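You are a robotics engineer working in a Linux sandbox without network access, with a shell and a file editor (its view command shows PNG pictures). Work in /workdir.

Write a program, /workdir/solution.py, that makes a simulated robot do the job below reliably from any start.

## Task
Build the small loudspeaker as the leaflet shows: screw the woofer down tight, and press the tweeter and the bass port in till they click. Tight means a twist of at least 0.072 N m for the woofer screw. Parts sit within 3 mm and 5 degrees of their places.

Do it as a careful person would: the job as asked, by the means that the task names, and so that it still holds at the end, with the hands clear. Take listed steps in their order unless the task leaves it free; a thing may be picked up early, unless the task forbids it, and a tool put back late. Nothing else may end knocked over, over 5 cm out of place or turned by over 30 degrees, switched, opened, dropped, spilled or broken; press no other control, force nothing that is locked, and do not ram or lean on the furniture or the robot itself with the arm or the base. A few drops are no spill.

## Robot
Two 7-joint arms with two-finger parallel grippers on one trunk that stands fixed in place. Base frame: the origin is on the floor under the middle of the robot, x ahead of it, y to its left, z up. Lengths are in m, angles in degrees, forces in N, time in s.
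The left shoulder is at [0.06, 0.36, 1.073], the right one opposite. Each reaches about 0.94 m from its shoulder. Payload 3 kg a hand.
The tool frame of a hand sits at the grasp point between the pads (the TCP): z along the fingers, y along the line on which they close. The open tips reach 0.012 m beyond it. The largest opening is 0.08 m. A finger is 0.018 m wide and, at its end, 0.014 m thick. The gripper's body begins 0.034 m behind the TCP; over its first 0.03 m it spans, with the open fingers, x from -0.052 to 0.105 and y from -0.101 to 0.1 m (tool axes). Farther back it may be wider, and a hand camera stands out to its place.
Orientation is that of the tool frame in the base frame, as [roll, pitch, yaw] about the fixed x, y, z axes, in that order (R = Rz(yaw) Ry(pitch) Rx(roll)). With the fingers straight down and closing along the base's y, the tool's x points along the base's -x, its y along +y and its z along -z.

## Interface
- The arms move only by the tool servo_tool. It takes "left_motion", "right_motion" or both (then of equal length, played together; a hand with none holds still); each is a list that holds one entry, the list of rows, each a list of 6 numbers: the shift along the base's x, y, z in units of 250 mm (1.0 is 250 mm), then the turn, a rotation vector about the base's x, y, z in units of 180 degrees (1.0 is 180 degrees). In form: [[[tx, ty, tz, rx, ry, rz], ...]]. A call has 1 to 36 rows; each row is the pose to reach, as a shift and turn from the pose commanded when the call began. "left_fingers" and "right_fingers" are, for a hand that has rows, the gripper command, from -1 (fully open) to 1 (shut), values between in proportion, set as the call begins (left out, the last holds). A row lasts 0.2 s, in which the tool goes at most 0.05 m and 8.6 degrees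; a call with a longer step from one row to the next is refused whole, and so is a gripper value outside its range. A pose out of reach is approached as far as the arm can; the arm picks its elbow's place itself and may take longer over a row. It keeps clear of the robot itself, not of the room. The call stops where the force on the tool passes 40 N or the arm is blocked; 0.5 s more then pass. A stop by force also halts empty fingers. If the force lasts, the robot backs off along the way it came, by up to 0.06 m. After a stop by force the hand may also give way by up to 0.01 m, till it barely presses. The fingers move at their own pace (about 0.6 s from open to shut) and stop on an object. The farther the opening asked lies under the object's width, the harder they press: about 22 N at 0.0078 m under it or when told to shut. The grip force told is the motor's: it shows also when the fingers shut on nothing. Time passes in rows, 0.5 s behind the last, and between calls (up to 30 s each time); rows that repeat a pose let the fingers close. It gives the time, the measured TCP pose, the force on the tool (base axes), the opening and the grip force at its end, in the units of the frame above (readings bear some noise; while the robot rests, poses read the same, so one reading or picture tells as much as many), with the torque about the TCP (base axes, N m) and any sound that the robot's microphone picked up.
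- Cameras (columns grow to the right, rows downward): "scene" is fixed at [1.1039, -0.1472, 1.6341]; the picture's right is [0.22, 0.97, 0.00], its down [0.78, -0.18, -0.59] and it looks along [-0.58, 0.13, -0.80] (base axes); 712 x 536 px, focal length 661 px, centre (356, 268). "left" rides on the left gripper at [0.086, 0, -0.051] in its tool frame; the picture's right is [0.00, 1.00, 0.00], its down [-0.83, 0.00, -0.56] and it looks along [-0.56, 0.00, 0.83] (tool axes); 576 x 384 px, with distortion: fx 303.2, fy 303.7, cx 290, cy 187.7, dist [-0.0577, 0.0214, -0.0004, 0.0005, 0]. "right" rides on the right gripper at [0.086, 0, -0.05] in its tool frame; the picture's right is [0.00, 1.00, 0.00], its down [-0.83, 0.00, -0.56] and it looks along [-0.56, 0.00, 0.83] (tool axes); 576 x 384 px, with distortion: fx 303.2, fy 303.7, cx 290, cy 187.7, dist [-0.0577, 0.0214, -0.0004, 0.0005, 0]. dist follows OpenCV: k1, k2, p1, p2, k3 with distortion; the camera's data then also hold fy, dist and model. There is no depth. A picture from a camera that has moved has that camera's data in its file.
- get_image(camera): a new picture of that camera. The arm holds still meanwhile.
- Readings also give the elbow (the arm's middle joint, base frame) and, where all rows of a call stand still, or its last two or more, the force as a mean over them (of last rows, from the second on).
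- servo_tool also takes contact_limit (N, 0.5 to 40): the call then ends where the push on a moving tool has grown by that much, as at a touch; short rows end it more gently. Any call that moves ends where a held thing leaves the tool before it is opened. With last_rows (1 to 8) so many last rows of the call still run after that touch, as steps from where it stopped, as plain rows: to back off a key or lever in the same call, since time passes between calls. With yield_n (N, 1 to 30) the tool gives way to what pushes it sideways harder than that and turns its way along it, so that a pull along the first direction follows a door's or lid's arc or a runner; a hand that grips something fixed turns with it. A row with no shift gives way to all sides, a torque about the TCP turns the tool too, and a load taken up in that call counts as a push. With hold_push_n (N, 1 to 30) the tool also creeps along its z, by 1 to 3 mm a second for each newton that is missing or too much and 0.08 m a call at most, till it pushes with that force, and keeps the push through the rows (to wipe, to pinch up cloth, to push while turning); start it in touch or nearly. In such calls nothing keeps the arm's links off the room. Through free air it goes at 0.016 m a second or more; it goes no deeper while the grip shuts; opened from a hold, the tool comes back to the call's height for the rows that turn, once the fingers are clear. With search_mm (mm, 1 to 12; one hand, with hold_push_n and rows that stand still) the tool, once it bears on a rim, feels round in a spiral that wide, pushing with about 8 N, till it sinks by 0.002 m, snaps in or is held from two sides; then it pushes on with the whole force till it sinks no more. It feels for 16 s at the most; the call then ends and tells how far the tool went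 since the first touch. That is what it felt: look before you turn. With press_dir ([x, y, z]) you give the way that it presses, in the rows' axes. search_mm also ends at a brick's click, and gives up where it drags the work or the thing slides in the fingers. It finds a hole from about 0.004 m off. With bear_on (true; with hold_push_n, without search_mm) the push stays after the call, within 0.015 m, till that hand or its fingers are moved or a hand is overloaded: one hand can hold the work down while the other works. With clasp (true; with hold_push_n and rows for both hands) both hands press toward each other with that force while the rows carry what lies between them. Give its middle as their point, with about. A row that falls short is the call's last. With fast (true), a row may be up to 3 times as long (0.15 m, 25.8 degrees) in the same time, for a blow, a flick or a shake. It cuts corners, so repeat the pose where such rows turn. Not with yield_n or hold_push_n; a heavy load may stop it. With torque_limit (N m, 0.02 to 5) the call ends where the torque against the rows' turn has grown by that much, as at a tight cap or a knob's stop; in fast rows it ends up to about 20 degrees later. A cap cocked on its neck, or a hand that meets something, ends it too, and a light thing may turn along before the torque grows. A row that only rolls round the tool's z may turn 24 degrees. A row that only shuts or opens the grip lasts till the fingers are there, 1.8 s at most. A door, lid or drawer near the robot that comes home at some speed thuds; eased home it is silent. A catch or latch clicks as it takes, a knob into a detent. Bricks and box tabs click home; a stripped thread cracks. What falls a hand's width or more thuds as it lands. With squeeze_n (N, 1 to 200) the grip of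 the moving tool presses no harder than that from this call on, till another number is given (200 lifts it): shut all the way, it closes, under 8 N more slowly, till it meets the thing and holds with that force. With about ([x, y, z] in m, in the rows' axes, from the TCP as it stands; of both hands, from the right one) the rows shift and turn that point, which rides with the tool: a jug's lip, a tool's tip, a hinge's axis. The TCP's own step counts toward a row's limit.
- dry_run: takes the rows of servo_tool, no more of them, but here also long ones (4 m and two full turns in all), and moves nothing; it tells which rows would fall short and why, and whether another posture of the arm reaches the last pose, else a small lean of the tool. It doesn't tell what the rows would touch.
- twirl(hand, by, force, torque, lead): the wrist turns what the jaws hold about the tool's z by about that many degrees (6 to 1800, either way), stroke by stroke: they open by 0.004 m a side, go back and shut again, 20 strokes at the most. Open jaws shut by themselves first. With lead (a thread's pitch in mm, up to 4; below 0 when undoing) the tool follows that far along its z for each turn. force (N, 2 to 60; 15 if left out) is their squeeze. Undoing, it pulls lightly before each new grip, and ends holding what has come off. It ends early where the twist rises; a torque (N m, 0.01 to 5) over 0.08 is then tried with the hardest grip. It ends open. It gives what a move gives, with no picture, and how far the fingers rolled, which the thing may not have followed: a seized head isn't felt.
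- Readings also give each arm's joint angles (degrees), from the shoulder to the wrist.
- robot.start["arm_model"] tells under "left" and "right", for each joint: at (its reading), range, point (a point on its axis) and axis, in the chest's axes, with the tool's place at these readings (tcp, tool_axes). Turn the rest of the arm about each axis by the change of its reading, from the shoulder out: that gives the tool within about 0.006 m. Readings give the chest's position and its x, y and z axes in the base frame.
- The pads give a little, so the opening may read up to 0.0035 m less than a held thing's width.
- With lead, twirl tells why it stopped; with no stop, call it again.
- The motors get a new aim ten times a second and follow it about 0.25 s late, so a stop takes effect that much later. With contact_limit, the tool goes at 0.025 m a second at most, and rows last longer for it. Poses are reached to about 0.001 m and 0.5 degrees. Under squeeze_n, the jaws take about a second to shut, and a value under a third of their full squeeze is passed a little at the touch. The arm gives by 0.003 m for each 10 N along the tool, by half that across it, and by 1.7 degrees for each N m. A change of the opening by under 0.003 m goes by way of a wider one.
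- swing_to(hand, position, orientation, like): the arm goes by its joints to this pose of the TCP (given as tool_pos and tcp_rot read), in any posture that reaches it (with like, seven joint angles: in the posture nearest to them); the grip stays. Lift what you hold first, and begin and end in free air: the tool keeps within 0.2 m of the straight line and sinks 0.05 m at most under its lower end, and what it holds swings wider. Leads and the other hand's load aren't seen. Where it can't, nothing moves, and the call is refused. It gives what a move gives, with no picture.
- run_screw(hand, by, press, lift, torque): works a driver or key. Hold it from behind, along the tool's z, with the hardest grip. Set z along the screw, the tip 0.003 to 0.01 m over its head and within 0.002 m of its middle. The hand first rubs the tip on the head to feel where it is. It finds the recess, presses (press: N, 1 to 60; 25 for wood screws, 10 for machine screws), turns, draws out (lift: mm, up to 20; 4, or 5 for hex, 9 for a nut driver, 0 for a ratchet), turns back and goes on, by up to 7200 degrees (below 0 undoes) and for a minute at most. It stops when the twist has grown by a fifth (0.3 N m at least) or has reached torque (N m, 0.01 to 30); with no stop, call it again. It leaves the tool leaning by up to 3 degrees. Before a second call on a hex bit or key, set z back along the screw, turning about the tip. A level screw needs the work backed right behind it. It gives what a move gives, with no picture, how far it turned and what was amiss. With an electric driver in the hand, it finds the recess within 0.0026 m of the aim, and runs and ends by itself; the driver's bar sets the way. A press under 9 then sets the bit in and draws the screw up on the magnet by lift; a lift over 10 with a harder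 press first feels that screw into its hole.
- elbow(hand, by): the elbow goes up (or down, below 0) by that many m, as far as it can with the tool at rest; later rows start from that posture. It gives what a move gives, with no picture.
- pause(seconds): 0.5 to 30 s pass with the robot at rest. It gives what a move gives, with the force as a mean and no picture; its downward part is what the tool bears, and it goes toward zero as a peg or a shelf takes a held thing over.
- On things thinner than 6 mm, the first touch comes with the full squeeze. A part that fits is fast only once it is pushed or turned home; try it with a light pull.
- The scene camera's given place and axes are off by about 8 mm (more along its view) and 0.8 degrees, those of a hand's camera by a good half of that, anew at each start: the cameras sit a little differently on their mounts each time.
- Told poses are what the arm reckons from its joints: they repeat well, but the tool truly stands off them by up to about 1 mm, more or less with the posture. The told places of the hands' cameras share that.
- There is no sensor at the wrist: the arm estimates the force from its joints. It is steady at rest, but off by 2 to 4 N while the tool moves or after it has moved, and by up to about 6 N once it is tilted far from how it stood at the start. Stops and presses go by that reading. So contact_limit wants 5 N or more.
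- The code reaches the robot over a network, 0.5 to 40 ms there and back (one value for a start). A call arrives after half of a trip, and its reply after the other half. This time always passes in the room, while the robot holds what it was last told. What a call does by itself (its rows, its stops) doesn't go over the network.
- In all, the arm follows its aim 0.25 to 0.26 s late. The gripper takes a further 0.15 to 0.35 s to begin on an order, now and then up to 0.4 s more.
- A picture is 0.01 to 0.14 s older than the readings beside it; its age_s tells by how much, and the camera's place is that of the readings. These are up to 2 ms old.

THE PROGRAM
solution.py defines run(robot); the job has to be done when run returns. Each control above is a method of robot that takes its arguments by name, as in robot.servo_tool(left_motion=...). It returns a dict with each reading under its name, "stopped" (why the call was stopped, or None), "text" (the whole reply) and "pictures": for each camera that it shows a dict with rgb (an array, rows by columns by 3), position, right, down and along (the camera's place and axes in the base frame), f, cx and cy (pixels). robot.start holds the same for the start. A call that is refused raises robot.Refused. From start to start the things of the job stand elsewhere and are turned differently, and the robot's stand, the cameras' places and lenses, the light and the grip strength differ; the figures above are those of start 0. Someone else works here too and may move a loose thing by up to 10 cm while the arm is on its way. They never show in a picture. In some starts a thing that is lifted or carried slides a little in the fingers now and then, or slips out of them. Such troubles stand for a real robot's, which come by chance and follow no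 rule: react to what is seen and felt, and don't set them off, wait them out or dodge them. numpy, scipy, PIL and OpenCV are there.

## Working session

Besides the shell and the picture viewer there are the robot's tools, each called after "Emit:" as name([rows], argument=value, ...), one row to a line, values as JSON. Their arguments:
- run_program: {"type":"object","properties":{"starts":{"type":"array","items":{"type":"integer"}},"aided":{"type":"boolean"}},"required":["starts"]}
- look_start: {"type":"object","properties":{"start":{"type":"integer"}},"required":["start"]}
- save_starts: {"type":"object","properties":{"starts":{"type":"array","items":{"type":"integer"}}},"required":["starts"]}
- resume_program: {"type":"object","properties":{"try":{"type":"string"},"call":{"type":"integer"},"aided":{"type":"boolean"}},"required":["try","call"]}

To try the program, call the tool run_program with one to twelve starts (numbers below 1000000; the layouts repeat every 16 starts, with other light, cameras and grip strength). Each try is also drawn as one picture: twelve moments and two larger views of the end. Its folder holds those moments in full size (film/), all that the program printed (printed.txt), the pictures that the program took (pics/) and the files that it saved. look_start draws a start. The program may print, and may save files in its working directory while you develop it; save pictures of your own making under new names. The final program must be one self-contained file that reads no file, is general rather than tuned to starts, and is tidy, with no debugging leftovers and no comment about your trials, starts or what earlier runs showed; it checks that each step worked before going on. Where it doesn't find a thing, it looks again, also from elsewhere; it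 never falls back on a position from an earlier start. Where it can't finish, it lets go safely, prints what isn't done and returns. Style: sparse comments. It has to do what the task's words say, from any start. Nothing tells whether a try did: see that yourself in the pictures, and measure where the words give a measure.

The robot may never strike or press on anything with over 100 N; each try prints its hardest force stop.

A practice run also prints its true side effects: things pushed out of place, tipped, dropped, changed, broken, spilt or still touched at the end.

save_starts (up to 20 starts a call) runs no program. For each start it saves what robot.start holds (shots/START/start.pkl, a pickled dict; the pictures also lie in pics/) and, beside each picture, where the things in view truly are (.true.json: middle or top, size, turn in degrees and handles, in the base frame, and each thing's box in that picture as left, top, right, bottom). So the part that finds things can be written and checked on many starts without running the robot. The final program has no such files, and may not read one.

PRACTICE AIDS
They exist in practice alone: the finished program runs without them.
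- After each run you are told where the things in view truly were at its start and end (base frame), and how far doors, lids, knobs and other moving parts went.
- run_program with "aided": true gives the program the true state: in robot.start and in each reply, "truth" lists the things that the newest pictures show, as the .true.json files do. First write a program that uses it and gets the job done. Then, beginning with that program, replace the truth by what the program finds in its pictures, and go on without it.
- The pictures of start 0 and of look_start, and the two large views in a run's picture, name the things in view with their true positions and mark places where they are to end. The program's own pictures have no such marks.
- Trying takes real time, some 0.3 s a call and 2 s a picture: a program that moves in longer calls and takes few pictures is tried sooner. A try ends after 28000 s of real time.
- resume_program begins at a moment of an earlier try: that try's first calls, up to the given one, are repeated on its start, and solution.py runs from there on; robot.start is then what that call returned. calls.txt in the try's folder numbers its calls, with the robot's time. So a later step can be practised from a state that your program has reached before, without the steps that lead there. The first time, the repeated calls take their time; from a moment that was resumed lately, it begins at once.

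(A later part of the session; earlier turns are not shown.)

```bash
cd /workdir; wc -l src/*.py; cat src/f_job.py
```

```text
   245 src/a_geometry.py
   182 src/b_planning.py
   122 src/d1_looks.py
   249 src/d2_fitting.py
   193 src/d3_search.py
   196 src/d4_bench.py
   217 src/e_arm.py
   836 src/f_job.py
  2240 total


# ---------------------------------------------------------------- moving and looking round

# Where a camera stands beside the cabinet, and the hand's yaw and pitch there.
LOOKOUTS = ((-0.14, 0.11, 15, 15), (0.02, 0.17, 90, 20), (0.14, 0.13, 150, 35), (0.20, 0.02, 180, 42))


class Looker:
    def __init__(self, robot):
        self.robot = robot
        self.readings = dict(robot.start)
        self.arms = [Arm(robot, side, self.readings) for side in ('right', 'left')]
        self.bench = Bench()
        self.helper = None
        self.calibrated = False
        self.tried = set()
        self.failures = 0

    def held(self):
        return [arm.held.kind for arm in self.arms if arm.held]

    def other(self, arm):
        return self.arms[arm is self.arms[0]]

    def obstacles(self, arm):
        """What an arm must keep clear of: the things, and the other hand with its load unless it is parked."""
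        other = self.other(arm)
        hand = [] if other.parked else [Thing('hand', *other.frame)] + ([other.load] if other.held else [])
        return self.bench.obstacles() + hand

    def travel(self, arm, goal, opening=None):
        if not self.helper:
            self.park(self.other(arm))
        self.go(arm, goal, opening)

    def reach(self, arm, goal, opening=None):
        """Travels to a pose if there is a way; tells whether there was."""
        with suppress(NoWay):
            self.travel(arm, goal, opening)
            return True
        return False

    def go(self, arm, goal, opening=None):
        try:
            self.follow_route(arm, goal, opening)
        except NoWay:
            arm.retreat(self.bench.all('wall'))
            self.follow_route(arm, goal, opening)

    def follow_route(self, arm, goal, opening):
        balls = arm.balls() if opening is None else np.vstack([arm.balls(), hand_balls(opening)])
        corners = route(arm, arm.unwound(goal), balls, self.obstacles(arm) + [self.bench.table])
        if corners[0][2] > arm.pose[2] + MM:
            arm.move(corners[0], step=0.02)
        arm.move(*corners[1:], step=0.025 if arm.held else 0.04, opening=opening)

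    def park(self, arm):
        if not arm.parked:
            self.go(arm, arm.home)
            if abs(arm.joints[2]) > np.radians(10):
                arm.swing_home()

    def view_among(self, arms, poses, costs, watch=None):
        """A view from the best of the poses that can be got to; none if there is no such pose."""
        balls = np.vstack([arm.balls() for arm in arms]) + [0, 0, 0, 0.01]
        for arm, pose in choose(arms, poses, costs, balls, self.bench.obstacles(), [self.bench.table], watch, 0 * UP, 3):
            if self.reach(arm, pose):
                return [arm.view(masked=True)]
        return []

    def view_about(self, arm, target, distance, yaw, pitch):
        changes = grid(range(-30, 31, 10), range(-10, 11, 5), (0, 0.04, 0.08))
        poses = shifted(viewing(target, distance, yaw + changes[:, 0], pitch + changes[:, 1]), UP * changes[:, 2:])
        return self.view_among([arm], poses, length(changes / [15, 10, 0.03]))

    def close_views(self, point, pitch=5):
        """Two views of a point on top of something, from close by and from different sides."""
        arms, views = [arm for arm in self.arms if not arm.held], []
        distances, yaws, pitches = grid((0.125, 0.15, 0.18, 0.22, 0.27), range(0, 360, 20), range(-25, 36, 10)).T
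        poses = viewing(point, distances, yaws, pitches)
        costs = (distances - 0.125) / 0.02 + ((pitches - pitch) / 20) ** 2
        for _ in range(2):
            views += self.view_among(arms, poses, costs, point + UP * 6 * MM)
            if views:
                arms = [arm for arm in arms if arm.mount is views[0].mount]
                costs = costs + 8 * np.maximum(0, np.cos(np.radians(yaws - arms[0].pose[3])) + 0.5)
        if views:
            self.bench.align(views)
        return views

    def survey(self):
        """Views of the whole table; after each failure they are taken from other places."""
        wider, aside = ((1, 0), (1.3, 0.04), (0.75, -0.05))[self.failures % 3]
        views = self.view_about(self.arms[0], [0.46, aside - 0.02, 1.22], 0, 0, 20)
        if not views:
            raise NoWay('no way to look at the table')
        if not self.bench.things:
            self.bench.things.append(self.bench.find_cabinet(views))
        middle = self.bench.one('cabinet').p * [1, 1, 0]
        for arm in self.arms:
            for x, y, yaw, pitch in LOOKOUTS:
                eye = middle + [x * min(wider, 1.1), y * arm.sign * wider, 1.14]
                views += self.view_about(arm, eye, 0, -arm.sign * yaw, pitch)
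        return views

    def calibrate(self, views):
        """Finds how each camera sits on its hand; adds the views taken for that."""
        own = {arm: [view for view in views if view.mount is arm.mount] for arm in self.arms}
        for arm in self.arms:
            fit_mount(arm.mount, self.bench.one('cabinet'), own[arm], [], 12)
        self.bench.map_large(views, self.held())
        cabinet = self.bench.one('cabinet')
        for arm in self.arms[::-1]:
            for yaw, pitch in ((170, 25), (90, -5), (0, 25), (-40, 0)):
                own[arm] += self.view_about(arm, cabinet.world([0, 0, 0.1]), 0.17, -arm.sign * yaw, pitch)
            for reach in (6, 2):
                fit_mount(arm.mount, cabinet, own[arm], self.bench.others(cabinet), reach)
        self.calibrated = True
        return sum(own.values(), [])

    def look_round(self):
        bench, views = self.bench, self.survey()
        if not self.calibrated:
            views = self.calibrate(views)
        before = bench.things
        bench.map_large(views, self.held())
        bench.map_parts(views, before, self.held(), SURE + 0.15 * max(0, self.failures - 1))
        self.clear_doubts()

    def clear_doubts(self):
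        """Looks closely at seats that may be filled and at what may be a part; weak fits count for want of better."""
        bench, fits = self.bench, []

        def adopt(least, least_for_screws):
            for share, thing in ranked(fits):
                if share > (least_for_screws if thing.kind == 'screw' else least) \
                        and bench.lacking(thing.kind, self.held()) and thing not in bench.things:
                    bench.things.append(thing)

        for seat in SEATS:
            if seat in self.tried - bench.filled and bench.lacking(seat.kind, self.held()):
                views = self.close_views(bench.one('cabinet').world(seat.at(seat.mouth - seat.foot[2])))
                bench.check_seat(seat, views)
                if views and seat not in bench.filled:
                    fits += bench.search_near(bench.rider(seat), views)
        while bench.doubts:
            adopt(FAIR, FAIR)
            share, doubt = bench.doubts[0]
            if bench.lacking(doubt.kind, self.held()):
                views = self.close_views(np.r_[centre(doubt)[:2], doubt.bounds()[1][2]])
                fits += bench.search_near(doubt, views) if views else []
                if stands(doubt) and (not views or doubt.kind != 'screw'):
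                    fits.append((min(share - 0.05, FAIR), doubt))
            bench.doubts.pop(0)
        adopt(LIKELY, FAINT)


# ---------------------------------------------------------------- handling

def yaw_to(thing, goal):
    return (goal.yaw - thing.yaw + 90) % 180 - 90


def displacement(thing, home):
    """How far a thing is out of place, as a share of what is allowed."""
    return max(length(thing.p - home.p) / 0.05, abs(yaw_to(thing, home)) / 30)


def partway(base, goal, share):
    return Thing(base.kind, base.p + (goal.p - base.p) * share, turn(yaw_to(base, goal) * share) @ base.R)


def sweep(base, goal):
    return np.vstack([partway(base, goal, share).outline() for share in np.linspace(0.2, 1, 6)])


def tipped(pose, pivot, toward, angle):
    Q = Rotation.from_rotvec(np.cross(UP, toward) / max(length(toward), MM) * np.radians(angle)).as_matrix()
    angles = Rotation.from_matrix(Q @ axes(pose) @ DOWN).as_euler('ZYX', degrees=True)
    return np.r_[pivot + Q @ (pose[:3] - pivot), pose[3], angles[1:]]


def towing(stand, goal, start, end):
    """Poses of a hand on the driver that take its stand to a goal.

    The stand turns freely on the shaft: rocking it between two corners turns it, and a leading tip keeps it straight."""
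    angle, poses = yaw_to(stand, goal), []
    for done in np.arange(5, abs(angle), 10) * np.sign(angle):
        corner = turn(done) @ stand.R @ SOLIDS['stand'][0].half * [1, 1, 0]
        stride = np.cross(corner, UP) * np.radians(3) * np.sign(angle)
        poses += [tipped(shifted(start, stride * way), stand.p + corner * side, corner * side, 4)
                  for side, way in ((1, -1), (1, 1), (-1, 1), (-1, -1))]
    poses += [tipped(pose, pose[:3] - UP * 0.16, start[:3] - end[:3], 1.2) for pose in (start, end)]
    return poses + [end]


class Handler(Looker):
    def __init__(self, robot):
        super().__init__(robot)
        self.homes = {}

    def ways_to_take(self, thing, things=None, count=1, grip=None):
        grip = grip or grip_for(thing)
        things = self.bench.obstacles(thing) if things is None else [other for other in things if other is not thing]
        poses, costs = grasps(thing, grip)
        costs = costs + min(self.failures, 2) * (1 + np.cos(np.radians(poses[:, 3] + 137 * self.failures)))
        grounds = [other for other in things if other.kind in ('cabinet', 'woofer') and thing.p[2] > TABLE + 0.08]
        return choose(self.arms, poses, costs, hand_balls(grip.opening * MM), [t for t in things if t not in grounds],
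                      grounds + [self.bench.table], thing.world(np.array(grip.point) * MM) + UP * 0.01 * (not thing.upright),
                      count=count)

    def ways_to_drag(self, base, goal):
        train, ways = self.bench.train(base), []
        handle, goal, things = train[-1], self.bench.slid(base, goal)[-1], self.bench.obstacles(*train)
        hand = hand_balls(grip_for(handle).opening * MM)
        for arm, pose in self.ways_to_take(handle, count=20):
            end = arm.unwound(placings(handle.within(pose[:3], axes(pose)), pose, goal.p, [goal.yaw])[0])
            way = between(pose, end)
            if abs(end[3] - pose[3]) < 90 and np.isfinite(arm.strain(way, things)).all() \
                    and clearance(posed(hand, way), things).min() > 2 * SAFE:
                ways.append((arm, pose))
                if len(ways) > 2:
                    break
        return ways

    def approach(self, kind, ways, opening):
        for arm, pose in ways:
            if self.reach(arm, shifted(pose, HOVER), opening):
                return arm, pose
        raise NoWay('no way to get at the %s' % kind)

    def grasp(self, thing, grip, find_ways):
        point = np.array(grip.point) * MM
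        lying_screw = thing.kind == 'screw' and 15 < thing.tilt < 130
        for _ in range(3):
            arm, pose = self.approach(thing.kind, find_ways(), grip.opening * MM)
            before = thing.world(point)
            if not lying_screw:
                self.bench.locate([arm.view()], thing)
            shift = thing.world(point) - before
            if length(shift) < 3.5 * MM:
                break
        else:
            raise Trouble('the %s does not keep still' % thing.kind)
        goal = pose[:3] + shift
        if arm.feel(goal + UP * 6 * MM - arm.pose[:3], 4 * MM, 9):
            arm.feel(goal - arm.pose[:3], 4 * MM, 9)
        if arm.pose[2] - goal[2] > 1.8 * MM:
            raise Trouble('something is in the way at the %s' % thing.kind)
        if lying_screw:
            arm.feel(-UP * 5 * MM, limit=5)
        arm.fingers(0)
        if not max(grip.width - 4.5, 1) < arm.opening / MM < (grip.width or grip.opening) + 2:
            self.bench.misses.append(centre(thing))
            arm.rise(MM)
            arm.fingers(grip.opening * MM)
            raise Trouble('the fingers missed the %s' % thing.kind)
        arm.held = thing.within(*arm.frame)
        arm.held.p[1] -= arm.held.world(point)[1]
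        arm.pinch = arm.held.world(point)
        return arm

    def take(self, thing, grip=None):
        grip = grip or grip_for(thing)
        arm = self.grasp(thing, grip, lambda: self.ways_to_take(thing, count=6, grip=grip))
        self.bench.things.remove(thing)
        if thing.kind != 'screw' and grip.width:
            arm.see_gripped(arm.view(), self.bench.others())
        return arm

    def release(self, arm):
        thing, width, clings = arm.load, arm.opening, arm.clings
        arm.held, arm.clings = None, False
        if clings:
            # With the fingers ajar, a push down strips a screw's head off the pad.
            arm.fingers(width + 4 * MM)
            arm.feel(-UP * 6 * MM, limit=20)
        arm.fingers(min(0.08, width + 0.011))
        arm.rise(0.03, 0.01)
        return thing

    def choose_release(self, arm, poses, costs):
        """The best of some poses in which the fingers have room to open, if any."""
        balls = hand_balls(min(0.08, arm.opening + 0.011)) - [0, 0, 0, 2.5 * MM]
        table = replace(self.bench.table, p=self.bench.table.p - UP * 2.5 * MM)
        things = self.obstacles(arm) if self.helper else self.bench.obstacles()
        return [pose for _, pose in choose([arm], poses, costs, balls, things, [table])]

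    def way_to_place(self, arm, base, spots, yaws, lifts=(0,)):
        """Which spot of a base suits the held thing, at which of the yaws, and how far above it the hand must let go."""
        for lift, (number, spot) in itertools.product(lifts, enumerate(spots)):
            poses = placings(arm.held, arm.pose, base.world(spot) + UP * lift, np.add(yaws, base.yaw))
            # A screw shows best with the dark woofer behind it, the port worst.
            inward = axes(poses)[:, :, 0] @ base.R[:, :2] @ spot[:2] * {'screw': -33, 'port': 6}.get(arm.held.kind, 0)
            for pose in self.choose_release(arm, poses, 1.5 + inward):
                return number, arm.held.carried(pose[:3], axes(pose)).yaw - base.yaw, lift
        raise NoWay('no way to place the %s' % arm.held.kind)

    def aim(self, arm, base, spot, yaw):
        """Holds a thing upright over a spot of a base, looking at both from close by."""
        # From lower down, the port's black foot would not show against its hole.
        gap = 0.04 if arm.held.kind == 'port' else 0.014
        for looks in range(4):
            pose = arm.unwound(placings(arm.held, arm.pose, base.world(spot) + UP * gap, [base.yaw + yaw])[0])
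            off = max(length(pose[:3] - arm.pose[:3]) / (4 * MM), length(turn_between(arm.frame[1], axes(pose))) / 4)
< truncated lines 317-541 >
...e the %s' % kind)

    def spots_for(self, arm):
        things = self.bench.obstacles()
        spots = self.roomy_spots(Thing(arm.held.kind, np.r_[arm.load.p[:2], TABLE]), things)
        return [spot for spot in spots if self.ways_to_take(spot, things)]

    def empty_hands(self):
        for arm in self.arms:
            if arm.held and arm.held.kind == 'driver':
                self.stow_driver()
            elif arm.held:
                self.set_down(arm, self.spots_for(arm))

    def comb(self, arm):
        """Turns a screw that lies across the fingers along them, by drawing its shaft over the cabinet's edge."""
        cabinet, way = self.bench.one('cabinet'), np.sign(arm.lean)
        side, along, slant, height = grid((0, 180), (-85, -48, 0, 48, 85), (20, 28, 36), range(8, 14)).T
        pitch = arm.lean - way * slant
        poses = np.c_[np.zeros((len(side), 3)), cabinet.yaw + side + 90 * (1 + way), pitch, 0 * side]
        outward = np.outer(np.cos(np.radians(side)), cabinet.R[:, 0])
        beyond = height * np.tan(np.radians(np.minimum(way * pitch, 30))) - 2
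        poses[:, :3] = cabinet.world(np.c_[0 * side, along, 100 + height] * MM) + outward * (55 - beyond[:, None]) * MM
        poses[:, :3] -= axes(poses) @ arm.pinch
        things = [thing for thing in self.bench.obstacles() if thing is not cabinet]
        costs = slant / 20 + height / 2 + np.abs(along) / 60
        for _, end in choose([arm], poses, costs, hand_balls(arm.opening), things, [cabinet], count=4):
            start = shifted(end, turn(end[3])[:, 0] * way * -0.026)
            if self.reach(arm, start):
                before = cabinet.p
                with suppress(Trouble):
                    self.bench.locate([arm.view()], cabinet, arm.load)
                arm.servo([start] * 4, squeeze_n=4)
                arm.servo(between(start, shifted(end, cabinet.p - before), 1.2 * MM), contact_limit=20)
                arm.fingers(0)
                arm.rise(0.02)
                arm.held = pitched(arm.held, arm.lean - end[4] + np.clip(end[4], -30, 30), (arm.pinch, np.eye(3)))
                return arm.see_held(arm.view(), self.bench.others())

    def gauge_beside(self, arm, seat, yaw):
        cabinet = self.bench.one('cabinet')
        for outward in ((1.42, 1, 0), (1, 1.42, 0)):
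            spot = seat.at() * outward + UP * 0.1
            if self.choose_release(arm, placings(arm.held, arm.pose, cabinet.world(spot), [cabinet.yaw + yaw]), np.zeros(1)):
                self.aim(arm, cabinet, spot, yaw)
                if arm.gauge(cabinet.world(spot)):
                    return
                self.empty_hands()
                raise Trouble('the screw sat askew in the fingers')

    def fit(self, seats):
        """Sets a part into one of the seats."""
        bench, kind = self.bench, seats[0].kind
        arm, cabinet = self.fetch(kind), bench.one('cabinet')
        if kind == 'screw' and 46 < abs(arm.lean) < 100:
            self.comb(arm)
        elif kind != 'screw' and abs(arm.lean) > 36 and self.failures < 5:
            # Stood upright on the table, it can be taken properly.
            with suppress(NoWay):
                return self.set_down(arm, self.spots_for(arm), (12,))
        seats = sorted(seats, key=lambda seat: length(cabinet.world(seat.at()) - arm.pose[:3]))
        yaws = range(0, 360, {'woofer': 90, 'screw': 8}.get(kind, 15))
        lifts = np.arange(2, 8.5) if kind == 'screw' else np.arange(0, 20, 2)
        try:
            number, yaw, lift = self.way_to_place(arm, cabinet, [seat.at(seat.proud) for seat in seats], yaws, lifts * MM)
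        except NoWay:
            self.empty_hands()
            raise
        seat = seats[number]
        if kind == 'screw':
            self.gauge_beside(arm, seat, yaw)
        self.tried.add(seat)
        clicks = arm.clicks
        self.insert(arm, cabinet, seat.at(seat.mouth - seat.foot[2]), yaw, seat.depth - (lift or -MM))
        held, width = arm.held, arm.opening
        self.release(arm)
        view = arm.view()
        bench.locate([view], cabinet, bench.rider(seat))
        bench.check_seat(seat, [view])
        if seat not in bench.filled:
            arm.take_back(held, width)
            raise Trouble('the %s is not in its place' % kind)
        if seat in (TWEETER, PORT) and arm.clicks > clicks:
            bench.fast.add(seat)

    def press_home(self, seat):
        cabinet = self.bench.one('cabinet')
        self.empty_hands()
        top = seat.at(SOLIDS[seat.kind][-1].surface()[:, 2].max() / MM)
        before = cabinet.world(top)
        poses = pressings(before, cabinet.yaw + np.arange(0, 360, 15), span(20, 10))
        costs = np.abs(poses[:, 4]) / 3 + np.abs(np.cos(np.radians(poses[:, 3] - cabinet.yaw))) * 2
        arms = sorted(self.arms, key=lambda arm: length(arm.pose[:3] - before))
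        ways = [way for arm in arms for way in choose([arm], poses, costs, hand_balls(0.022),
                                                      self.bench.obstacles(seat), [self.bench.table], count=3)]
        arm, pose = self.approach(seat.kind, ways, 0.022)
        self.bench.locate([arm.view()], cabinet)
        clicks = arm.clicks
        arm.feel(pose[:3] + cabinet.world(top) - before + UP * 2 * MM - arm.pose[:3], 3 * MM)
        arm.bear_down(28, clicks + 1)
        arm.rise(0.03)
        if arm.clicks == clicks:
            self.bench.filled.discard(seat)
            raise Trouble('the %s did not click' % seat.kind)
        self.bench.fast.add(seat)

    def steady(self, helper):
        """Sets the free hand on the cabinet's end, leaning away from the driver, if there is room for that."""
        cabinet = self.bench.one('cabinet')
        # The driver is planned for a little nearer to this hand than it will be.
        heads = [cabinet.world(seat.at(20) + [0, helper.sign * 0.015, 0]) for seat in SCREWS]
        things = [thing for thing in self.obstacles(helper) if thing is not cabinet]
        for head in heads:
            things += [Thing('driver', head, cabinet.R), Thing('hand', head + UP * 0.19, cabinet.R @ DOWN)]
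        outward = cabinet.yaw + 90 * helper.sign
        poses = pressings(cabinet.world([0, helper.sign * 0.083, 0.1]), outward + span(30, 10), range(55, 76, 5))
        costs = np.abs(poses[:, 3] - outward) / 20 + poses[:, 4] / 30
        for _, pose in choose([helper], poses, costs, hand_balls(0.046), things, [cabinet, self.bench.table], count=4):
            with suppress(NoWay):
                self.go(helper, shifted(pose, UP * 0.015), 0.046)
                self.helper = helper
                if helper.feel(-UP * 0.025, 3 * MM):
                    raise Trouble('the cabinet is not where it was seen')
                return

    def run_down(self, arm, head):
        """Leans the driver on a screw, which starts it, and follows till it stalls; tells whether it did."""
        arm.sink(head + UP * 2 * MM)
        arm.feel(-UP * 10 * MM, limit=6)
        top, stops, loaded = arm.pose[2], [], False
        for _ in range(12):
            if self.helper:
                self.helper.bear_on(16)
            feed = np.outer(np.arange(1, 31), -UP) * (0.09 if loaded else 0.11) * MM
            loaded = not arm.servo([shifted(arm.pose, by) for by in feed], contact_limit=10 if loaded else 16)
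            sunk = head[2] - arm.load.p[2]
            if sunk > 0.013:
                break
            if not loaded:
                deep = top - arm.pose[2] > 3.2 * MM or sunk > 5.7 * MM
                stops.append((sunk, deep))
                if deep and len(stops) > 1 and stops[-2][1] and sunk - stops[-2][0] < 0.7 * MM:
                    return True
                if len(stops) > 3 and sunk - stops[-4][0] < 0.7 * MM:
                    break
        return False

    def drive(self, arm, seat):
        cabinet, head = self.bench.one('cabinet'), seat.at(seat.proud + 20)
        yaw = self.way_to_place(arm, cabinet, [head], range(0, 360, 15))[1]
        for _ in range(2):
            self.aim(arm, cabinet, head, yaw)
            stalled = self.run_down(arm, cabinet.world(head))
            arm.rise(0.028)
            if stalled:
                self.bench.fast.add(seat)
                self.checked = False
                return
        self.bench.filled.discard(seat)
        raise Trouble('the driver did not take the screw')

    def drive_screws(self, seats):
        """The free hand holds the cabinet down meanwhile, since the driver would spin it round on a tight screw."""
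        arm = self.fetch('driver')
        if arm.held.R[2, 2] > -0.96:
            return self.stow_driver()
        try:
            self.steady(self.other(arm))
            for seat in seats:
                self.drive(arm, seat)
        finally:
            if self.helper:
                self.helper = None
                self.other(arm).rise(0.022, 4 * MM)

    def stow_driver(self):
        arm, stand = self.fetch('driver'), self.bench.one('stand')
        home = self.homes.get('driver', stand).yaw - stand.yaw
        for turns in ((0,), (-20, -10, 10, 20), range(0, 360, 15)):
            with suppress(NoWay):
                yaw = self.way_to_place(arm, stand, [HOLSTER], np.add(turns, home))[1]
                break
        else:
            raise NoWay('no way to put the driver back')
        self.insert(arm, stand, UP * 0.07, yaw, 0.07 - HOLSTER[2])
        driver = Thing('driver', stand.world(HOLSTER), turn(self.release(arm).yaw))
        self.bench.things.append(driver)
        self.bench.locate([arm.view()], driver)

    def check_screws(self):
        """Looks at the heads from the side; one that stands proud is to be driven again."""
        bench = self.bench
        views = self.close_views(bench.one('cabinet').world([0, 0, 0.112]), pitch=-15)
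        proud = set()
        for seat in SCREWS:
            share, screw = bench.in_seat(seat, views)
            if share > LIKELY and screw.p[2] - bench.rider(seat).p[2] > 1.2 * MM:
                proud.add(seat)
        self.checks += 1
        if self.checks < 3:
            bench.fast -= proud
        elif proud:
            self.notes.append('a screw still looks proud of the woofer')
        self.checked = True

    def astray(self, kind):
        return any(displacement(thing, self.homes.get(kind, thing)) > 0.6 for thing in self.bench.all(kind))

    def slide_home(self, base):
        """Drags a heavy thing back as far as its way is free; tells what is in the way if that is too little."""
        home, things = self.homes[base.kind], self.bench.obstacles(*self.bench.train(base))
        gaps = [min(2 * MM, clearance(base.outline(), [thing]) - MM) for thing in things]
        in_way = []
        for goal in (partway(base, home, share) for share in (1, 0.85, 0.7, 0.55)):
            if displacement(goal, home) < 0.55:
                swept = sweep(base, goal)
                in_way = [thing for thing, gap in zip(things, gaps) if clearance(swept, [thing]) < gap]
                if not in_way:
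                    self.drag(base, goal)
                    break
        return in_way

    def put_back(self, kind):
        base, home = self.bench.one(kind), self.homes[kind]
        if self.failures > 2:
            if displacement(base, self.homes.pop(kind)) > 0.9:
                self.notes.append('the %s is not back in its place' % kind)
            return
        self.empty_hands()
        for thing in self.slide_home(base)[:1]:
            if thing.kind in ('port', 'tweeter'):
                spot = self.handy_spot(thing, self.bench.obstacles(thing), sweep(base, home))
                if spot:
                    return self.set_down(self.take(thing), [spot])
            elif thing.kind in HEAVY and displacement(thing, self.homes.get(thing.kind, thing)) > 0.1:
                if not self.slide_home(thing):
                    return
            raise NoWay('no way to put the %s back' % kind)

    def steps(self):
        """What is left to do, in order: (words, action) pairs."""
        filled, fast = self.bench.filled, self.bench.fast
        empty = [seat for seat in SCREWS if seat not in filled]
        loose = [seat for seat in SCREWS if seat not in fast]
        stowed = any(driver.upright for driver in self.bench.all('driver'))
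        steps = [
            (WOOFER not in filled, 'set the woofer in', lambda: self.fit([WOOFER])),
            (empty, 'put the screws in', lambda: self.fit(empty)),
            (not fast and self.astray('cabinet'), 'put the cabinet back', lambda: self.put_back('cabinet')),
            (not fast and self.astray('stand'), 'put the stand back', lambda: self.put_back('stand')),
            (loose, 'drive the screws', lambda: self.drive_screws(loose)),
            (not stowed, 'put the driver back', self.stow_driver),
            (not self.checked, 'check the screws', self.check_screws),
            (TWEETER not in filled, 'set the tweeter in', lambda: self.fit([TWEETER])),
            (TWEETER not in fast, 'press the tweeter home', lambda: self.press_home(TWEETER)),
            (PORT not in filled, 'set the bass port in', lambda: self.fit([PORT])),
            (PORT not in fast, 'press the bass port home', lambda: self.press_home(PORT)),
            (fast and self.astray('stand'), 'put the stand back', lambda: self.put_back('stand')),
        ]
        return [(words, action) for due, words, action in steps if due]

    def attempt(self, action, *arguments):
        try:
            action(*arguments)
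            return True
        except Exception as trouble:
            print('Setback: %s.' % trouble)
            return False

    def advance(self, choice):
        if not self.mapped:
            self.look_round()
            self.mapped = True
        if self.failures > 2:
            self.empty_hands()
        for _, action in choice()[:1]:
            action()

    def work(self, choice, patience):
        """Does the steps of a choice one by one; after a setback it looks at everything anew."""
        self.failures = 0
        for _ in range(60):
            if not choice() or self.failures > patience:
                break
            self.mapped = self.attempt(self.advance, choice)
            self.failures = 0 if self.mapped else self.failures + 1

    def let_go(self, arm):
        if arm.held:
            arm.feel(UP * (TABLE - arm.load.bounds()[0][2]), 0.01)
            self.release(arm)

    def build(self):
        self.work(self.steps, 8)
        self.work(lambda: [step for step in self.steps() if step[0].endswith('back')], 1)
        self.attempt(self.empty_hands)
        for arm in self.arms:
            self.attempt(self.let_go, arm)
        for arm in sorted(self.arms, key=lambda arm: arm.pose[2]):
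            self.attempt(self.park, arm)
        undone = [words for words, _ in self.steps()] + self.notes
        print('Not done: %s.' % '; '.join(undone) if undone else 'The loudspeaker is built.')


def run(robot):
    Job(robot).build()
```

```bash
cd /workdir; cat src/e_arm.py; cat mk.sh; cat dev/ed.py
```

```text
# ---------------------------------------------------------------- the arms

PARKED = {'left': [0.50, 0.31, 1.29], 'right': [0.48, -0.38, 1.20]}


class Arm:
    def __init__(self, robot, side, readings):
        self.robot, self.side, self.readings = robot, side, readings
        self.sign = 1 if side == 'left' else -1
        self.chain = Chain(robot.start['arm_model'][side], np.array(robot.start['chest position']))
        self.home = np.r_[PARKED[side], 0, 0, 0]
        self.mount = np.zeros(6)
        self.held = self.pinch = None
        self.yaw = self.clicks = 0
        self.clings = False

    def read(self, name):
        return np.array(self.readings['%s_%s' % (self.side, name)], float)

    @property
    def pose(self):
        R = Rotation.from_euler('xyz', self.read('tcp_rot'), degrees=True).as_matrix()
        angles = Rotation.from_matrix(R @ DOWN).as_euler('ZYX', degrees=True)
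        return self.unwound(np.r_[self.read('tool_pos'), angles])

    @property
    def joints(self):
        return np.radians(self.read('joint angles'))

    def unwound(self, poses):
        """The same poses with the yaw near the last one commanded, or else inside the wrist's range."""
        poses = np.array(poses, float)
        low = -180 - 85 * self.sign
        change = (poses[..., 3] - self.yaw + 180) % 360 - 180
        poses[..., 3] = np.where(np.abs(change) < 30, self.yaw + change, (poses[..., 3] - low) % 360 + low)
        return poses

    def strain(self, poses, things):
        """How awkward each pose is; infinite where it is out of reach or the arm would touch."""
        q, reached = self.chain.solve(poses, self.joints, self.pose)
        twisted = reached & (np.abs(q[:, 4]) > np.radians(70))
        if twisted.any():
            reached[twisted] = self.chain.solve(shifted(poses[twisted], UP * 0.25), q[twisted], poses[twisted])[1]
        spare = np.degrees(np.minimum(q - self.chain.limits[:, 0], self.chain.limits[:, 1] - q)).min(1)
        gap = clearance(self.chain.balls(q), things, 0.03)
        cost = np.maximum(0, [12 - spare, *([[50], [22]] - np.degrees(q.T[[3, 5]]))]).T @ [1 / 8, 1 / 8, 1 / 5]
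        cost += (0.03 - gap) / 0.015
        cost += (q[:, 2] / 0.9) ** 2 + np.maximum(0, 0.1 - self.sign * poses[:, 1]) * 2 + 0.3 * (self.sign > 0)
        return np.where(reached & (gap > SAFE), cost, np.inf)

    @property
    def opening(self):
        return float(self.read('grip_width'))

    @property
    def frame(self):
        pose = self.pose
        return pose[:3], axes(pose)

    @property
    def load(self):
        """What the hand holds, in the base frame."""
        return self.held.carried(*self.frame)

    @property
    def lean(self):
        """How far the top of the held thing is tipped toward the camera."""
        return np.degrees(np.arctan2(self.held.R[0, 2], -self.held.R[2, 2]))

    @property
    def parked(self):
        return length(self.pose[:3] - self.home[:3]) < 0.02

    def balls(self):
        return np.vstack([hand_balls(self.opening)] + ([as_balls(self.held.surface())] if self.held else []))

    def servo(self, poses, opening=None, **options):
        start, poses = self.pose, np.atleast_2d(poses)
        turns = turn_between(axes(start), axes(poses)) / 180
        options[self.side + '_motion'] = [np.c_[(poses[:, :3] - start[:3]) / 0.25, turns].tolist()]
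        if opening is not None:
            options[self.side + '_fingers'] = float(np.clip(1 - opening / 0.04, -1, 1))
        reply = self.robot.servo_tool(**options)
        self.readings.update(reply)
        self.yaw = poses[-1, 3]
        self.clicks += 'snap' in reply['text']
        stopped = reply['stopped'] or ''
        if self.held and (self.opening < 0.8 * MM or 'left the tool' in stopped):
            kind, self.held = self.held.kind, None
            self.servo([self.pose] * 3, self.opening + 0.01)
            raise Trouble('the %s left the fingers' % kind)
        if 'was blocked' in stopped:
            raise Trouble('the %s arm was blocked' % self.side)
        return stopped

    def move(self, *corners, step=0.04, opening=None):
        rows, last = [], self.pose
        for corner in corners:
            if length(corner - last) > 1e-4:
                rows += [*between(last, corner, step, 6.3), corner]
            last = corner
        rows = rows[:-1] or [last]
        for first in range(0, len(rows), 26):
            stopped = self.servo(rows[first:first + 26], opening)
            if stopped:
                raise Trouble('the %s arm was stopped: %s' % (self.side, stopped))
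        if length(self.pose[:3] - last[:3]) > 6 * MM or length(turn_between(axes(self.pose), axes(last))) > 4:
            raise NoWay('the %s arm fell short' % self.side)

    def swing_home(self):
        """Goes by its joints to the parking place, in the plainest posture; tells whether it could."""
        plain = self.chain.solve(self.home[None], np.radians([0, -10, 0, 110, 0, 80, 0]), self.home)[0][0]
        try:
            reply = self.robot.swing_to(hand=self.side, position=self.home[:3].tolist(), orientation=[180, 0, 180],
                                        like=np.degrees(plain).tolist())
        except self.robot.Refused:
            return False
        self.readings.update(reply)
        return True

    def retreat(self, things):
        """Leaves an awkward posture: up as far as the elbow has room, then home, if need be with the hand levelled."""
        way = between(self.pose, shifted(self.pose, UP * max(0, 1.2 - self.pose[2])), 0.015)
        room = clearance(self.chain.balls(self.chain.solve(way, self.joints, self.pose)[0]), things) > 0
        self.servo(way[:max(1, np.argmin([*(room | (way[:, 2] < 1.05)), False]))])
        if not self.swing_home():
            self.servo(np.linspace(self.pose, self.pose * [1, 1, 1, 0.8, 0, 0], 21)[1:])
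            self.swing_home()

    def rise(self, by, step=0.015):
        self.servo(between(self.pose, shifted(self.pose, UP * by), step))

    def sink(self, spot, stages=3):
        """Brings the foot of the held thing down to a spot in steps, each taking up the last one's error."""
        for z in np.linspace(self.load.p[2], spot[2], stages + 1)[1:]:
            error = np.r_[spot[:2], z] - self.load.p
            if length(error[:2]) < 0.3 * MM:
                error[:2] = 0
            self.servo(between(self.pose, shifted(self.pose, error), 4 * MM))

    def feel(self, by, step=1.2 * MM, limit=7.0):
        """Shifts the hand downward until something is in the way; tells whether it got all the way."""
        goal = self.pose[:3] + by
        for _ in range(6):
            start = self.pose
            stopped = self.servo(between(start, shifted(start, by), max(step, length(by) / 34)), contact_limit=limit)
            by = UP * (goal[2] - self.pose[2])
            if -by[2] < (0.5 if stopped else 1.8) * MM:
                return True
            if not stopped or 'passed its limit' in stopped or start[2] - self.pose[2] < 0.4 * MM:
                break
        return False

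    def bear_down(self, force, clicks=np.inf):
        """Pushes down till the force reads that high, or till so many clicks have been heard."""
        for _ in range(12):
            if self.clicks >= clicks or self.read('wrist_force')[2] > force \
                    or self.servo(np.linspace(self.pose, shifted(self.pose, -UP * 1.5 * MM), 4)[1:]):
                break

    def bear_on(self, force):
        """Keeps a downward push on what the hand touches while the other hand works."""
        if self.read('wrist_force')[2] < force * 0.7:
            self.servo([self.pose] * 8, hold_push_n=force, bear_on=True, press_dir=[0, 0, -1])

    def gauge(self, spot):
        """Touches a level spot with the held thing's foot, which tells how far along the line of sight that is.

        Tells whether the thing is held about as thought."""
        self.sink(spot + UP * 4 * MM, 1)
        touched = not self.feel(-UP * 10 * MM)
        sight = self.held.p - EYE
        shift = sight * (spot[2] - self.load.p[2]) / (self.frame[1] @ sight)[2]
        self.rise(0.016)
        if touched and length(shift) < 6 * MM:
            self.held.p, self.pinch = self.held.p + shift, self.pinch + shift
            return True
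        return False

    def fingers(self, opening):
        for _ in range(3):
            before = self.opening
            self.servo([self.pose] * 5, opening, squeeze_n=200)
            if abs(self.opening - opening) < MM or opening == 0 and self.read('grasp_force') > 12 \
                    and abs(self.opening - before) < 0.5 * MM:
                break

    def take_back(self, held, width):
        """Grips a screw again if it has clung to a pad."""
        if held.kind == 'screw':
            self.fingers(0)
            self.clings = abs(self.opening - width) < 2.5 * MM
            self.held = held if self.clings else None

    def view(self, masked=False):
        """A new picture; masked leaves out the held thing like the fingers."""
        picture = self.robot.get_image(camera=self.side)['pictures'][self.side]
        p, R = self.frame
        fingers = [Thing('finger', p + R[:, 1] * side * self.opening / 2, R * [side, side, 1]) for side in (-1, 1)]
        return View(picture, self.mount, fingers + ([self.load] if masked and self.held else []))

    def see_gripped(self, view, others):
        """Finds how closing the fingers has moved a thing."""
        p, R = self.frame
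        share, seen = refine(self.load, [view], others, spread_of(0.6, 0.4, 0.1, 0.7, 1, 2), (p + R @ self.pinch, R))
        if share > LIKELY:
            self.held = seen.within(p, R)

    def see_held(self, view, others):
        """Finds how a thing has slid or tipped in the fingers."""
        p, R = self.frame
        fit = (refit_screw if self.held.kind == 'screw' else refit)(self.load, [view], others, (p + R @ self.pinch, R))
        if fit[0] < FAINT:
            raise Trouble('the %s does not show in the fingers' % self.held.kind)
        self.held = fit[1].within(p, R)
#!/bin/bash
cd /workdir
case $1 in
 dev) cat src/*.py dev/harness.py $2 > solution.py;;
 final) cat src/*.py > solution.py;;
esac
python -m py_compile solution.py && wc -l solution.py
def sub(path, old, new):
    path='/workdir/src/'+path; s=open(path).read(); assert s.count(old)==1, (path, s.count(old), old); open(path,'w').write(s.replace(old,new))
def between(path, a, b, new):
    path='/workdir/src/'+path; s=open(path).read(); assert s.count(a)==1,(path,a); i=s.index(a); j=s.index(b,i); open(path,'w').write(s[:i]+new+s[j:])
A,B,D1,D2,D3,D4,E,F='a_geometry.py b_planning.py d1_looks.py d2_fitting.py d3_search.py d4_bench.py e_arm.py f_job.py'.split()
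```

```bash
cd /workdir; sed -n 312,545p src/f_job.py
```

```text
                self.bench.locate([view], base, arm.load)
                arm.see_held(view, self.bench.others())
        raise Trouble('could not line up the %s' % arm.held.kind)

    def still_upright(self, arm):
        """A screw that catches on its hole may tip in the fingers instead of stopping the hand."""
        if arm.held.kind == 'screw':
            arm.see_held(arm.view(), self.bench.others())
        return arm.load.upright

    def insert(self, arm, base, mouth, yaw, depth):
        """Lowers the foot of the held thing that deep into a hole of a base."""
        # A picture tells least about the distance along the line of sight.
        offsets = grid(span(3.9, 1.3)[::-1], span(1.3, 1.3))
        for x, y in sorted(offsets, key=lambda offset: length(offset * [1, 2.1]))[:17]:
            self.aim(arm, base, mouth, yaw)
            rim = base.world(mouth)
            arm.sink(rim + turn(arm.pose[3]) @ [x * MM, y * MM, 2 * MM])
            if arm.feel(UP * (rim[2] - min(depth, 6 * MM) - arm.load.p[2])):
                if depth > 7 * MM:
                    arm.feel(UP * (rim[2] - depth - arm.load.p[2]), 3 * MM)
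                if arm.load.p[2] < rim[2] - depth + min(depth / 3, 8 * MM) and self.still_upright(arm):
                    return
            arm.rise(rim[2] + 0.014 - arm.load.p[2])
        raise Trouble('the %s did not go in' % arm.held.kind)

    def free_spots(self, thing, things, keep_free=None, step=15):
        """Places on the table for a thing, nearest first, out of the way of other things and of some balls."""
        reach = span(450, step)
        moves = grid(reach, reach, (0,)) * MM
        for move in moves[np.argsort(length(moves), kind='stable')]:
            goal = replace(thing, p=thing.p + move)
            if self.bench.room(goal.p[None]) > 0.035:
                outline = goal.outline()
                if clearance(outline, things) > 0.015 and self.bench.room(outline[::4]) > 0.015 \
                        and (keep_free is None or clearance(keep_free, [goal]) > 0.015):
                    yield goal

    def handy_spot(self, thing, things, keep_free=None):
        """The nearest free place from which a thing can be taken again."""
        spots = itertools.islice(self.free_spots(thing, things, keep_free), 40)
        return next((spot for spot in spots if self.ways_to_take(spot, things)), None)

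    def roomy_spots(self, thing, things):
        """Some free places for a thing, those far from all that is tall first."""
        spots = list(self.free_spots(thing, things, step=25))
        tall = [other for other in things if other.bounds()[1][2] > TABLE + 0.04]
        costs = [0.05 * length(spot.p - thing.p) - clearance(np.array([[*centre(spot)[:2], TABLE + 0.055, 0]]), tall, 0.12)
                 for spot in spots]
        return [spots[i] for i in np.argsort(costs)[:40]]

    def set_down(self, arm, goals, tilt_limits=(12, 101, 181)):
        """Sets the held part on the table, as upright as the hand can, at the first of some places that suits."""
        poses = np.vstack([placings(arm.held, arm.pose, 0 * UP, range(0, 360, 15)),
                           grid((0,), (0,), (0,), range(0, 360, 15), range(-40, 51, 5), (0,))])
        tilts = np.degrees(np.arccos(np.clip(axes(poses)[:, 2] @ arm.held.R[:, 2], -1, 1)))
        for most, goal in itertools.product(tilt_limits, goals):
            if self.put_down(arm, lowered(arm.held, poses[tilts < most], goal.p), tilts[tilts < most]):
                return
        raise NoWay('no way to set the %s down' % arm.held.kind)

    def put_down(self, arm, poses, costs):
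        """Leaves the held part on the table in the best of some poses; tells whether any of them suited."""
        poses = self.choose_release(arm, shifted(poses, UP * MM), costs)
        if not poses or not self.reach(arm, shifted(poses[0], UP * 0.014)):
            return False
        arm.feel(-UP * (0.03 if arm.held.kind == 'screw' else 0.0155), 2 * MM)
        held, width, thing = arm.held, arm.opening, self.release(arm)
        if not thing.upright:
            self.bench.doubts.append((0, thing))
            self.clear_doubts()
            return True
        thing = Thing(thing.kind, np.r_[thing.p[:2], TABLE], turn(thing.yaw))
        try:
            self.bench.locate([arm.view()], thing)
        except Trouble:
            arm.take_back(held, width)
            raise
        self.bench.things.append(thing)
        return True

    def lay_out(self, thing):
        """Shifts a fallen part to where it can be taken properly; tells whether there was a way to."""
        grip = LOOSE_GRIPS.get(thing.kind)
        if thing.upright or not grip or not self.ways_to_take(thing, grip=grip):
            return False
        arm = self.take(thing, grip)
        # Closing the fingers has turned it square to them.
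        skew = (arm.pose[3] - heading(thing) + 90) % 180 - 90
        arm.held = spun(arm.load, skew - 90 * round(skew / 110)).within(*arm.frame)
        thing, things = arm.load, self.bench.obstacles()
        thing.p[2] += TABLE - thing.surface()[:, 2].min()
        tips = span(20, 5)
        for spot in self.roomy_spots(thing, things):
            for angle in (0, 30, -30, 60, -60, 90, -90, 120, -120, 150, -150, 180):
                if self.ways_to_take(spun(spot, angle), things):
                    poses = arm.pose + grid((0,), (0,), (0,), (angle,), tips, (0,))
                    poses = lowered(arm.held, poses, np.r_[centre(spot)[:2], TABLE], hand_balls(arm.opening))
                    if self.put_down(arm, poses, np.abs(tips) / 5):
                        return True
        raise NoWay('no free place for the %s' % thing.kind)

    def drag(self, base, goal):
        """Slides the cabinet along by the wall of a hole, or the stand by the driver in it."""
        train = self.bench.train(base)
        arm = self.grasp(train[-1], grip_for(train[-1]), lambda: self.ways_to_drag(base, goal))
        places = self.bench.slid(base, goal)
        start, end = (arm.unwound(placings(arm.held, arm.pose, handle.p, [handle.yaw])[0])
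                      for handle in (train[-1], places[-1]))
        try:
            arm.move(*towing(base, goal, start, end) if base.kind == 'stand' else [end], step=4 * MM)
        finally:
            if arm.held:
                self.release(arm)
        for thing, place in zip(train, places):
            thing.p, thing.R = place.p, place.R
        self.bench.locate([arm.view()], base)

    def reaches(self, target, grip, fixed):
        """Balls of hand and arm in the ways to take a thing that only the fixed things leave, and their costs."""
        poses, costs = grasps(target, grip)
        hands = posed(hand_balls(grip.opening * MM)[::4], poses)
        usable = np.flatnonzero((clearance(hands, fixed) > SAFE + 3 * MM) & (clearance(hands, [self.bench.table]) > MM))
        usable = usable[::len(usable) // 600 + 1]
        bodies, totals = [np.zeros((0, hands.shape[1] + len(FOREARM) + 4, 4))], [np.zeros(0)]
        for arm in self.arms if len(usable) else ():
            own = arm.unwound(poses[usable])
            total = costs[usable] + arm.strain(own, fixed)
            body = np.hstack([hands[usable], arm.chain.balls(arm.chain.solve(own, arm.joints, arm.pose)[0])])
            bodies.append(body[np.isfinite(total)])
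            totals.append(total[np.isfinite(total)])
        return np.vstack(bodies), np.concatenate(totals)

    def room_plans(self, target, grip, base, loose):
        """Ways to get at a thing: their cost, where a heavy base goes, what else must go and what must stay free."""
        bench = self.bench
        fixed = bench.obstacles(target, *loose, *bench.train(base))
        bodies, costs = self.reaches(target, grip, fixed)
        if not len(costs):
            return
        in_way = np.array([clearance(bodies, [thing]) < SAFE + 3 * MM for thing in loose], bool).reshape(-1, len(costs))
        gaps = [(thing, min(0.01, clearance(base.outline(), [thing]) - MM)) for thing in fixed + [target]]
        reach, angles = range(-90, 91, 15), (0, -12, 12, -24, 24) if base.kind == 'cabinet' else (0,)
        for move in grid(reach, reach, angles) if base.kind == 'stand' or TWEETER not in bench.filled else np.zeros((1, 3)):
            place = Thing(base.kind, base.p + move * [MM, MM, 0], turn(move[2]) @ base.R) if move.any() else base
            swept = sweep(base, place)
            hit, cost = in_way, np.where(in_way.any(0), costs, np.inf)
            if move.any():
                # Once the driving has begun, the cabinet is not moved so far that it would have to go back.
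                if bench.fast and base.kind == 'cabinet' and displacement(place, self.homes.get('cabinet', base)) > 0.85:
                    continue
                if any(clearance(swept, [thing]) < least for thing, least in gaps) \
                        or bench.room(place.outline()[::4]) < 0.003:
                    continue
                hit = in_way | np.array([clearance(swept, [thing]) < 0.012 for thing in loose], bool)[:, None]
                cost = costs + 2 + length(move * [1, 1, 3]) / 40
            cost = cost + 1.5 * hit.sum(0)
            cost[clearance(bodies, bench.slid(base, place)) < SAFE + 6 * MM] = np.inf
            for i in np.argsort(cost)[:1 if move.any() else 30:3]:
                if np.isfinite(cost[i]):
                    movers = [thing for thing, gone in zip(loose, hit[:, i]) if gone]
                    yield cost[i], base, place, movers, np.vstack([bodies[i], swept])

    def make_room(self, target, grip):
        """Moves what keeps the hands from a thing; tells whether there was a way to."""
        bench = self.bench
        loose = [thing for thing in bench.things if thing.kind in ('port', 'tweeter')
                 and thing is not target and thing.upright and self.ways_to_take(thing)]
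        plans = [sorted(self.room_plans(target, grip, base, loose), key=lambda plan: plan[0])[:25]
                 for base in bench.things if base.kind in HEAVY and bench.train(base)[-1].kind in GRIPS]
        for _, base, place, movers, keep_free in sorted(sum(plans, []), key=lambda plan: plan[0]):
            things, goals = bench.obstacles(*movers, *bench.train(base)) + bench.slid(base, place), []
            for thing in movers:
                goals.append(self.handy_spot(thing, things + bench.slid(base, base), keep_free))
                if goals[-1] is None:
                    break
                things.append(goals[-1])
            else:
                if self.ways_to_take(target, things, grip=grip) \
                        and (movers if place is base else self.ways_to_drag(base, place)):
                    for thing, goal in zip(movers, goals):
                        self.set_down(self.take(thing), [goal])
                    if place is not base:
                        self.homes.setdefault(base.kind, replace(base))
                        self.drag(base, place)
                    return True
        return False


# ---------------------------------------------------------------- the job

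class Job(Handler):
    def __init__(self, robot):
        super().__init__(robot)
        self.mapped = self.checked = False
        self.checks = 0
        self.notes = []

    def fetch(self, kind):
        """The arm that holds a thing of a kind, which it takes if need be."""
        for arm in self.arms:
            if arm.held and arm.held.kind == kind:
                return arm
        self.empty_hands()
        for _ in range(4):
            things = self.bench.all(kind) or [self.bench.one(kind)]
            efforts = [effort(ways[0][1][None])[0] if ways else np.inf for ways in map(self.ways_to_take, things)]
            if min(efforts) < np.inf:
                thing = things[np.argmin(efforts)]
                if kind == 'driver' and thing.upright:
                    self.homes[kind] = replace(thing)
                return self.take(thing)
            aims = [(thing, grip_for(thing)) for thing in things] + [
                (thing, LOOSE_GRIPS[kind]) for thing in things if kind in LOOSE_GRIPS and not thing.upright]
            if not any(map(self.lay_out, things)) and not any(itertools.starmap(self.make_room, aims)):
                break
        for thing in things:
            if kind == 'screw' and thing.upright and self.ways_to_take(thing, grip=SKEW_GRIP):
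                return self.take(thing, SKEW_GRIP)
        raise NoWay('no room to take the %s' % kind)

    def spots_for(self, arm):
        things = self.bench.obstacles()
        spots = self.roomy_spots(Thing(arm.held.kind, np.r_[arm.load.p[:2], TABLE]), things)
        return [spot for spot in spots if self.ways_to_take(spot, things)]

    def empty_hands(self):
        for arm in self.arms:
            if arm.held and arm.held.kind == 'driver':
                self.stow_driver()
            elif arm.held:
                self.set_down(arm, self.spots_for(arm))

    def comb(self, arm):
```

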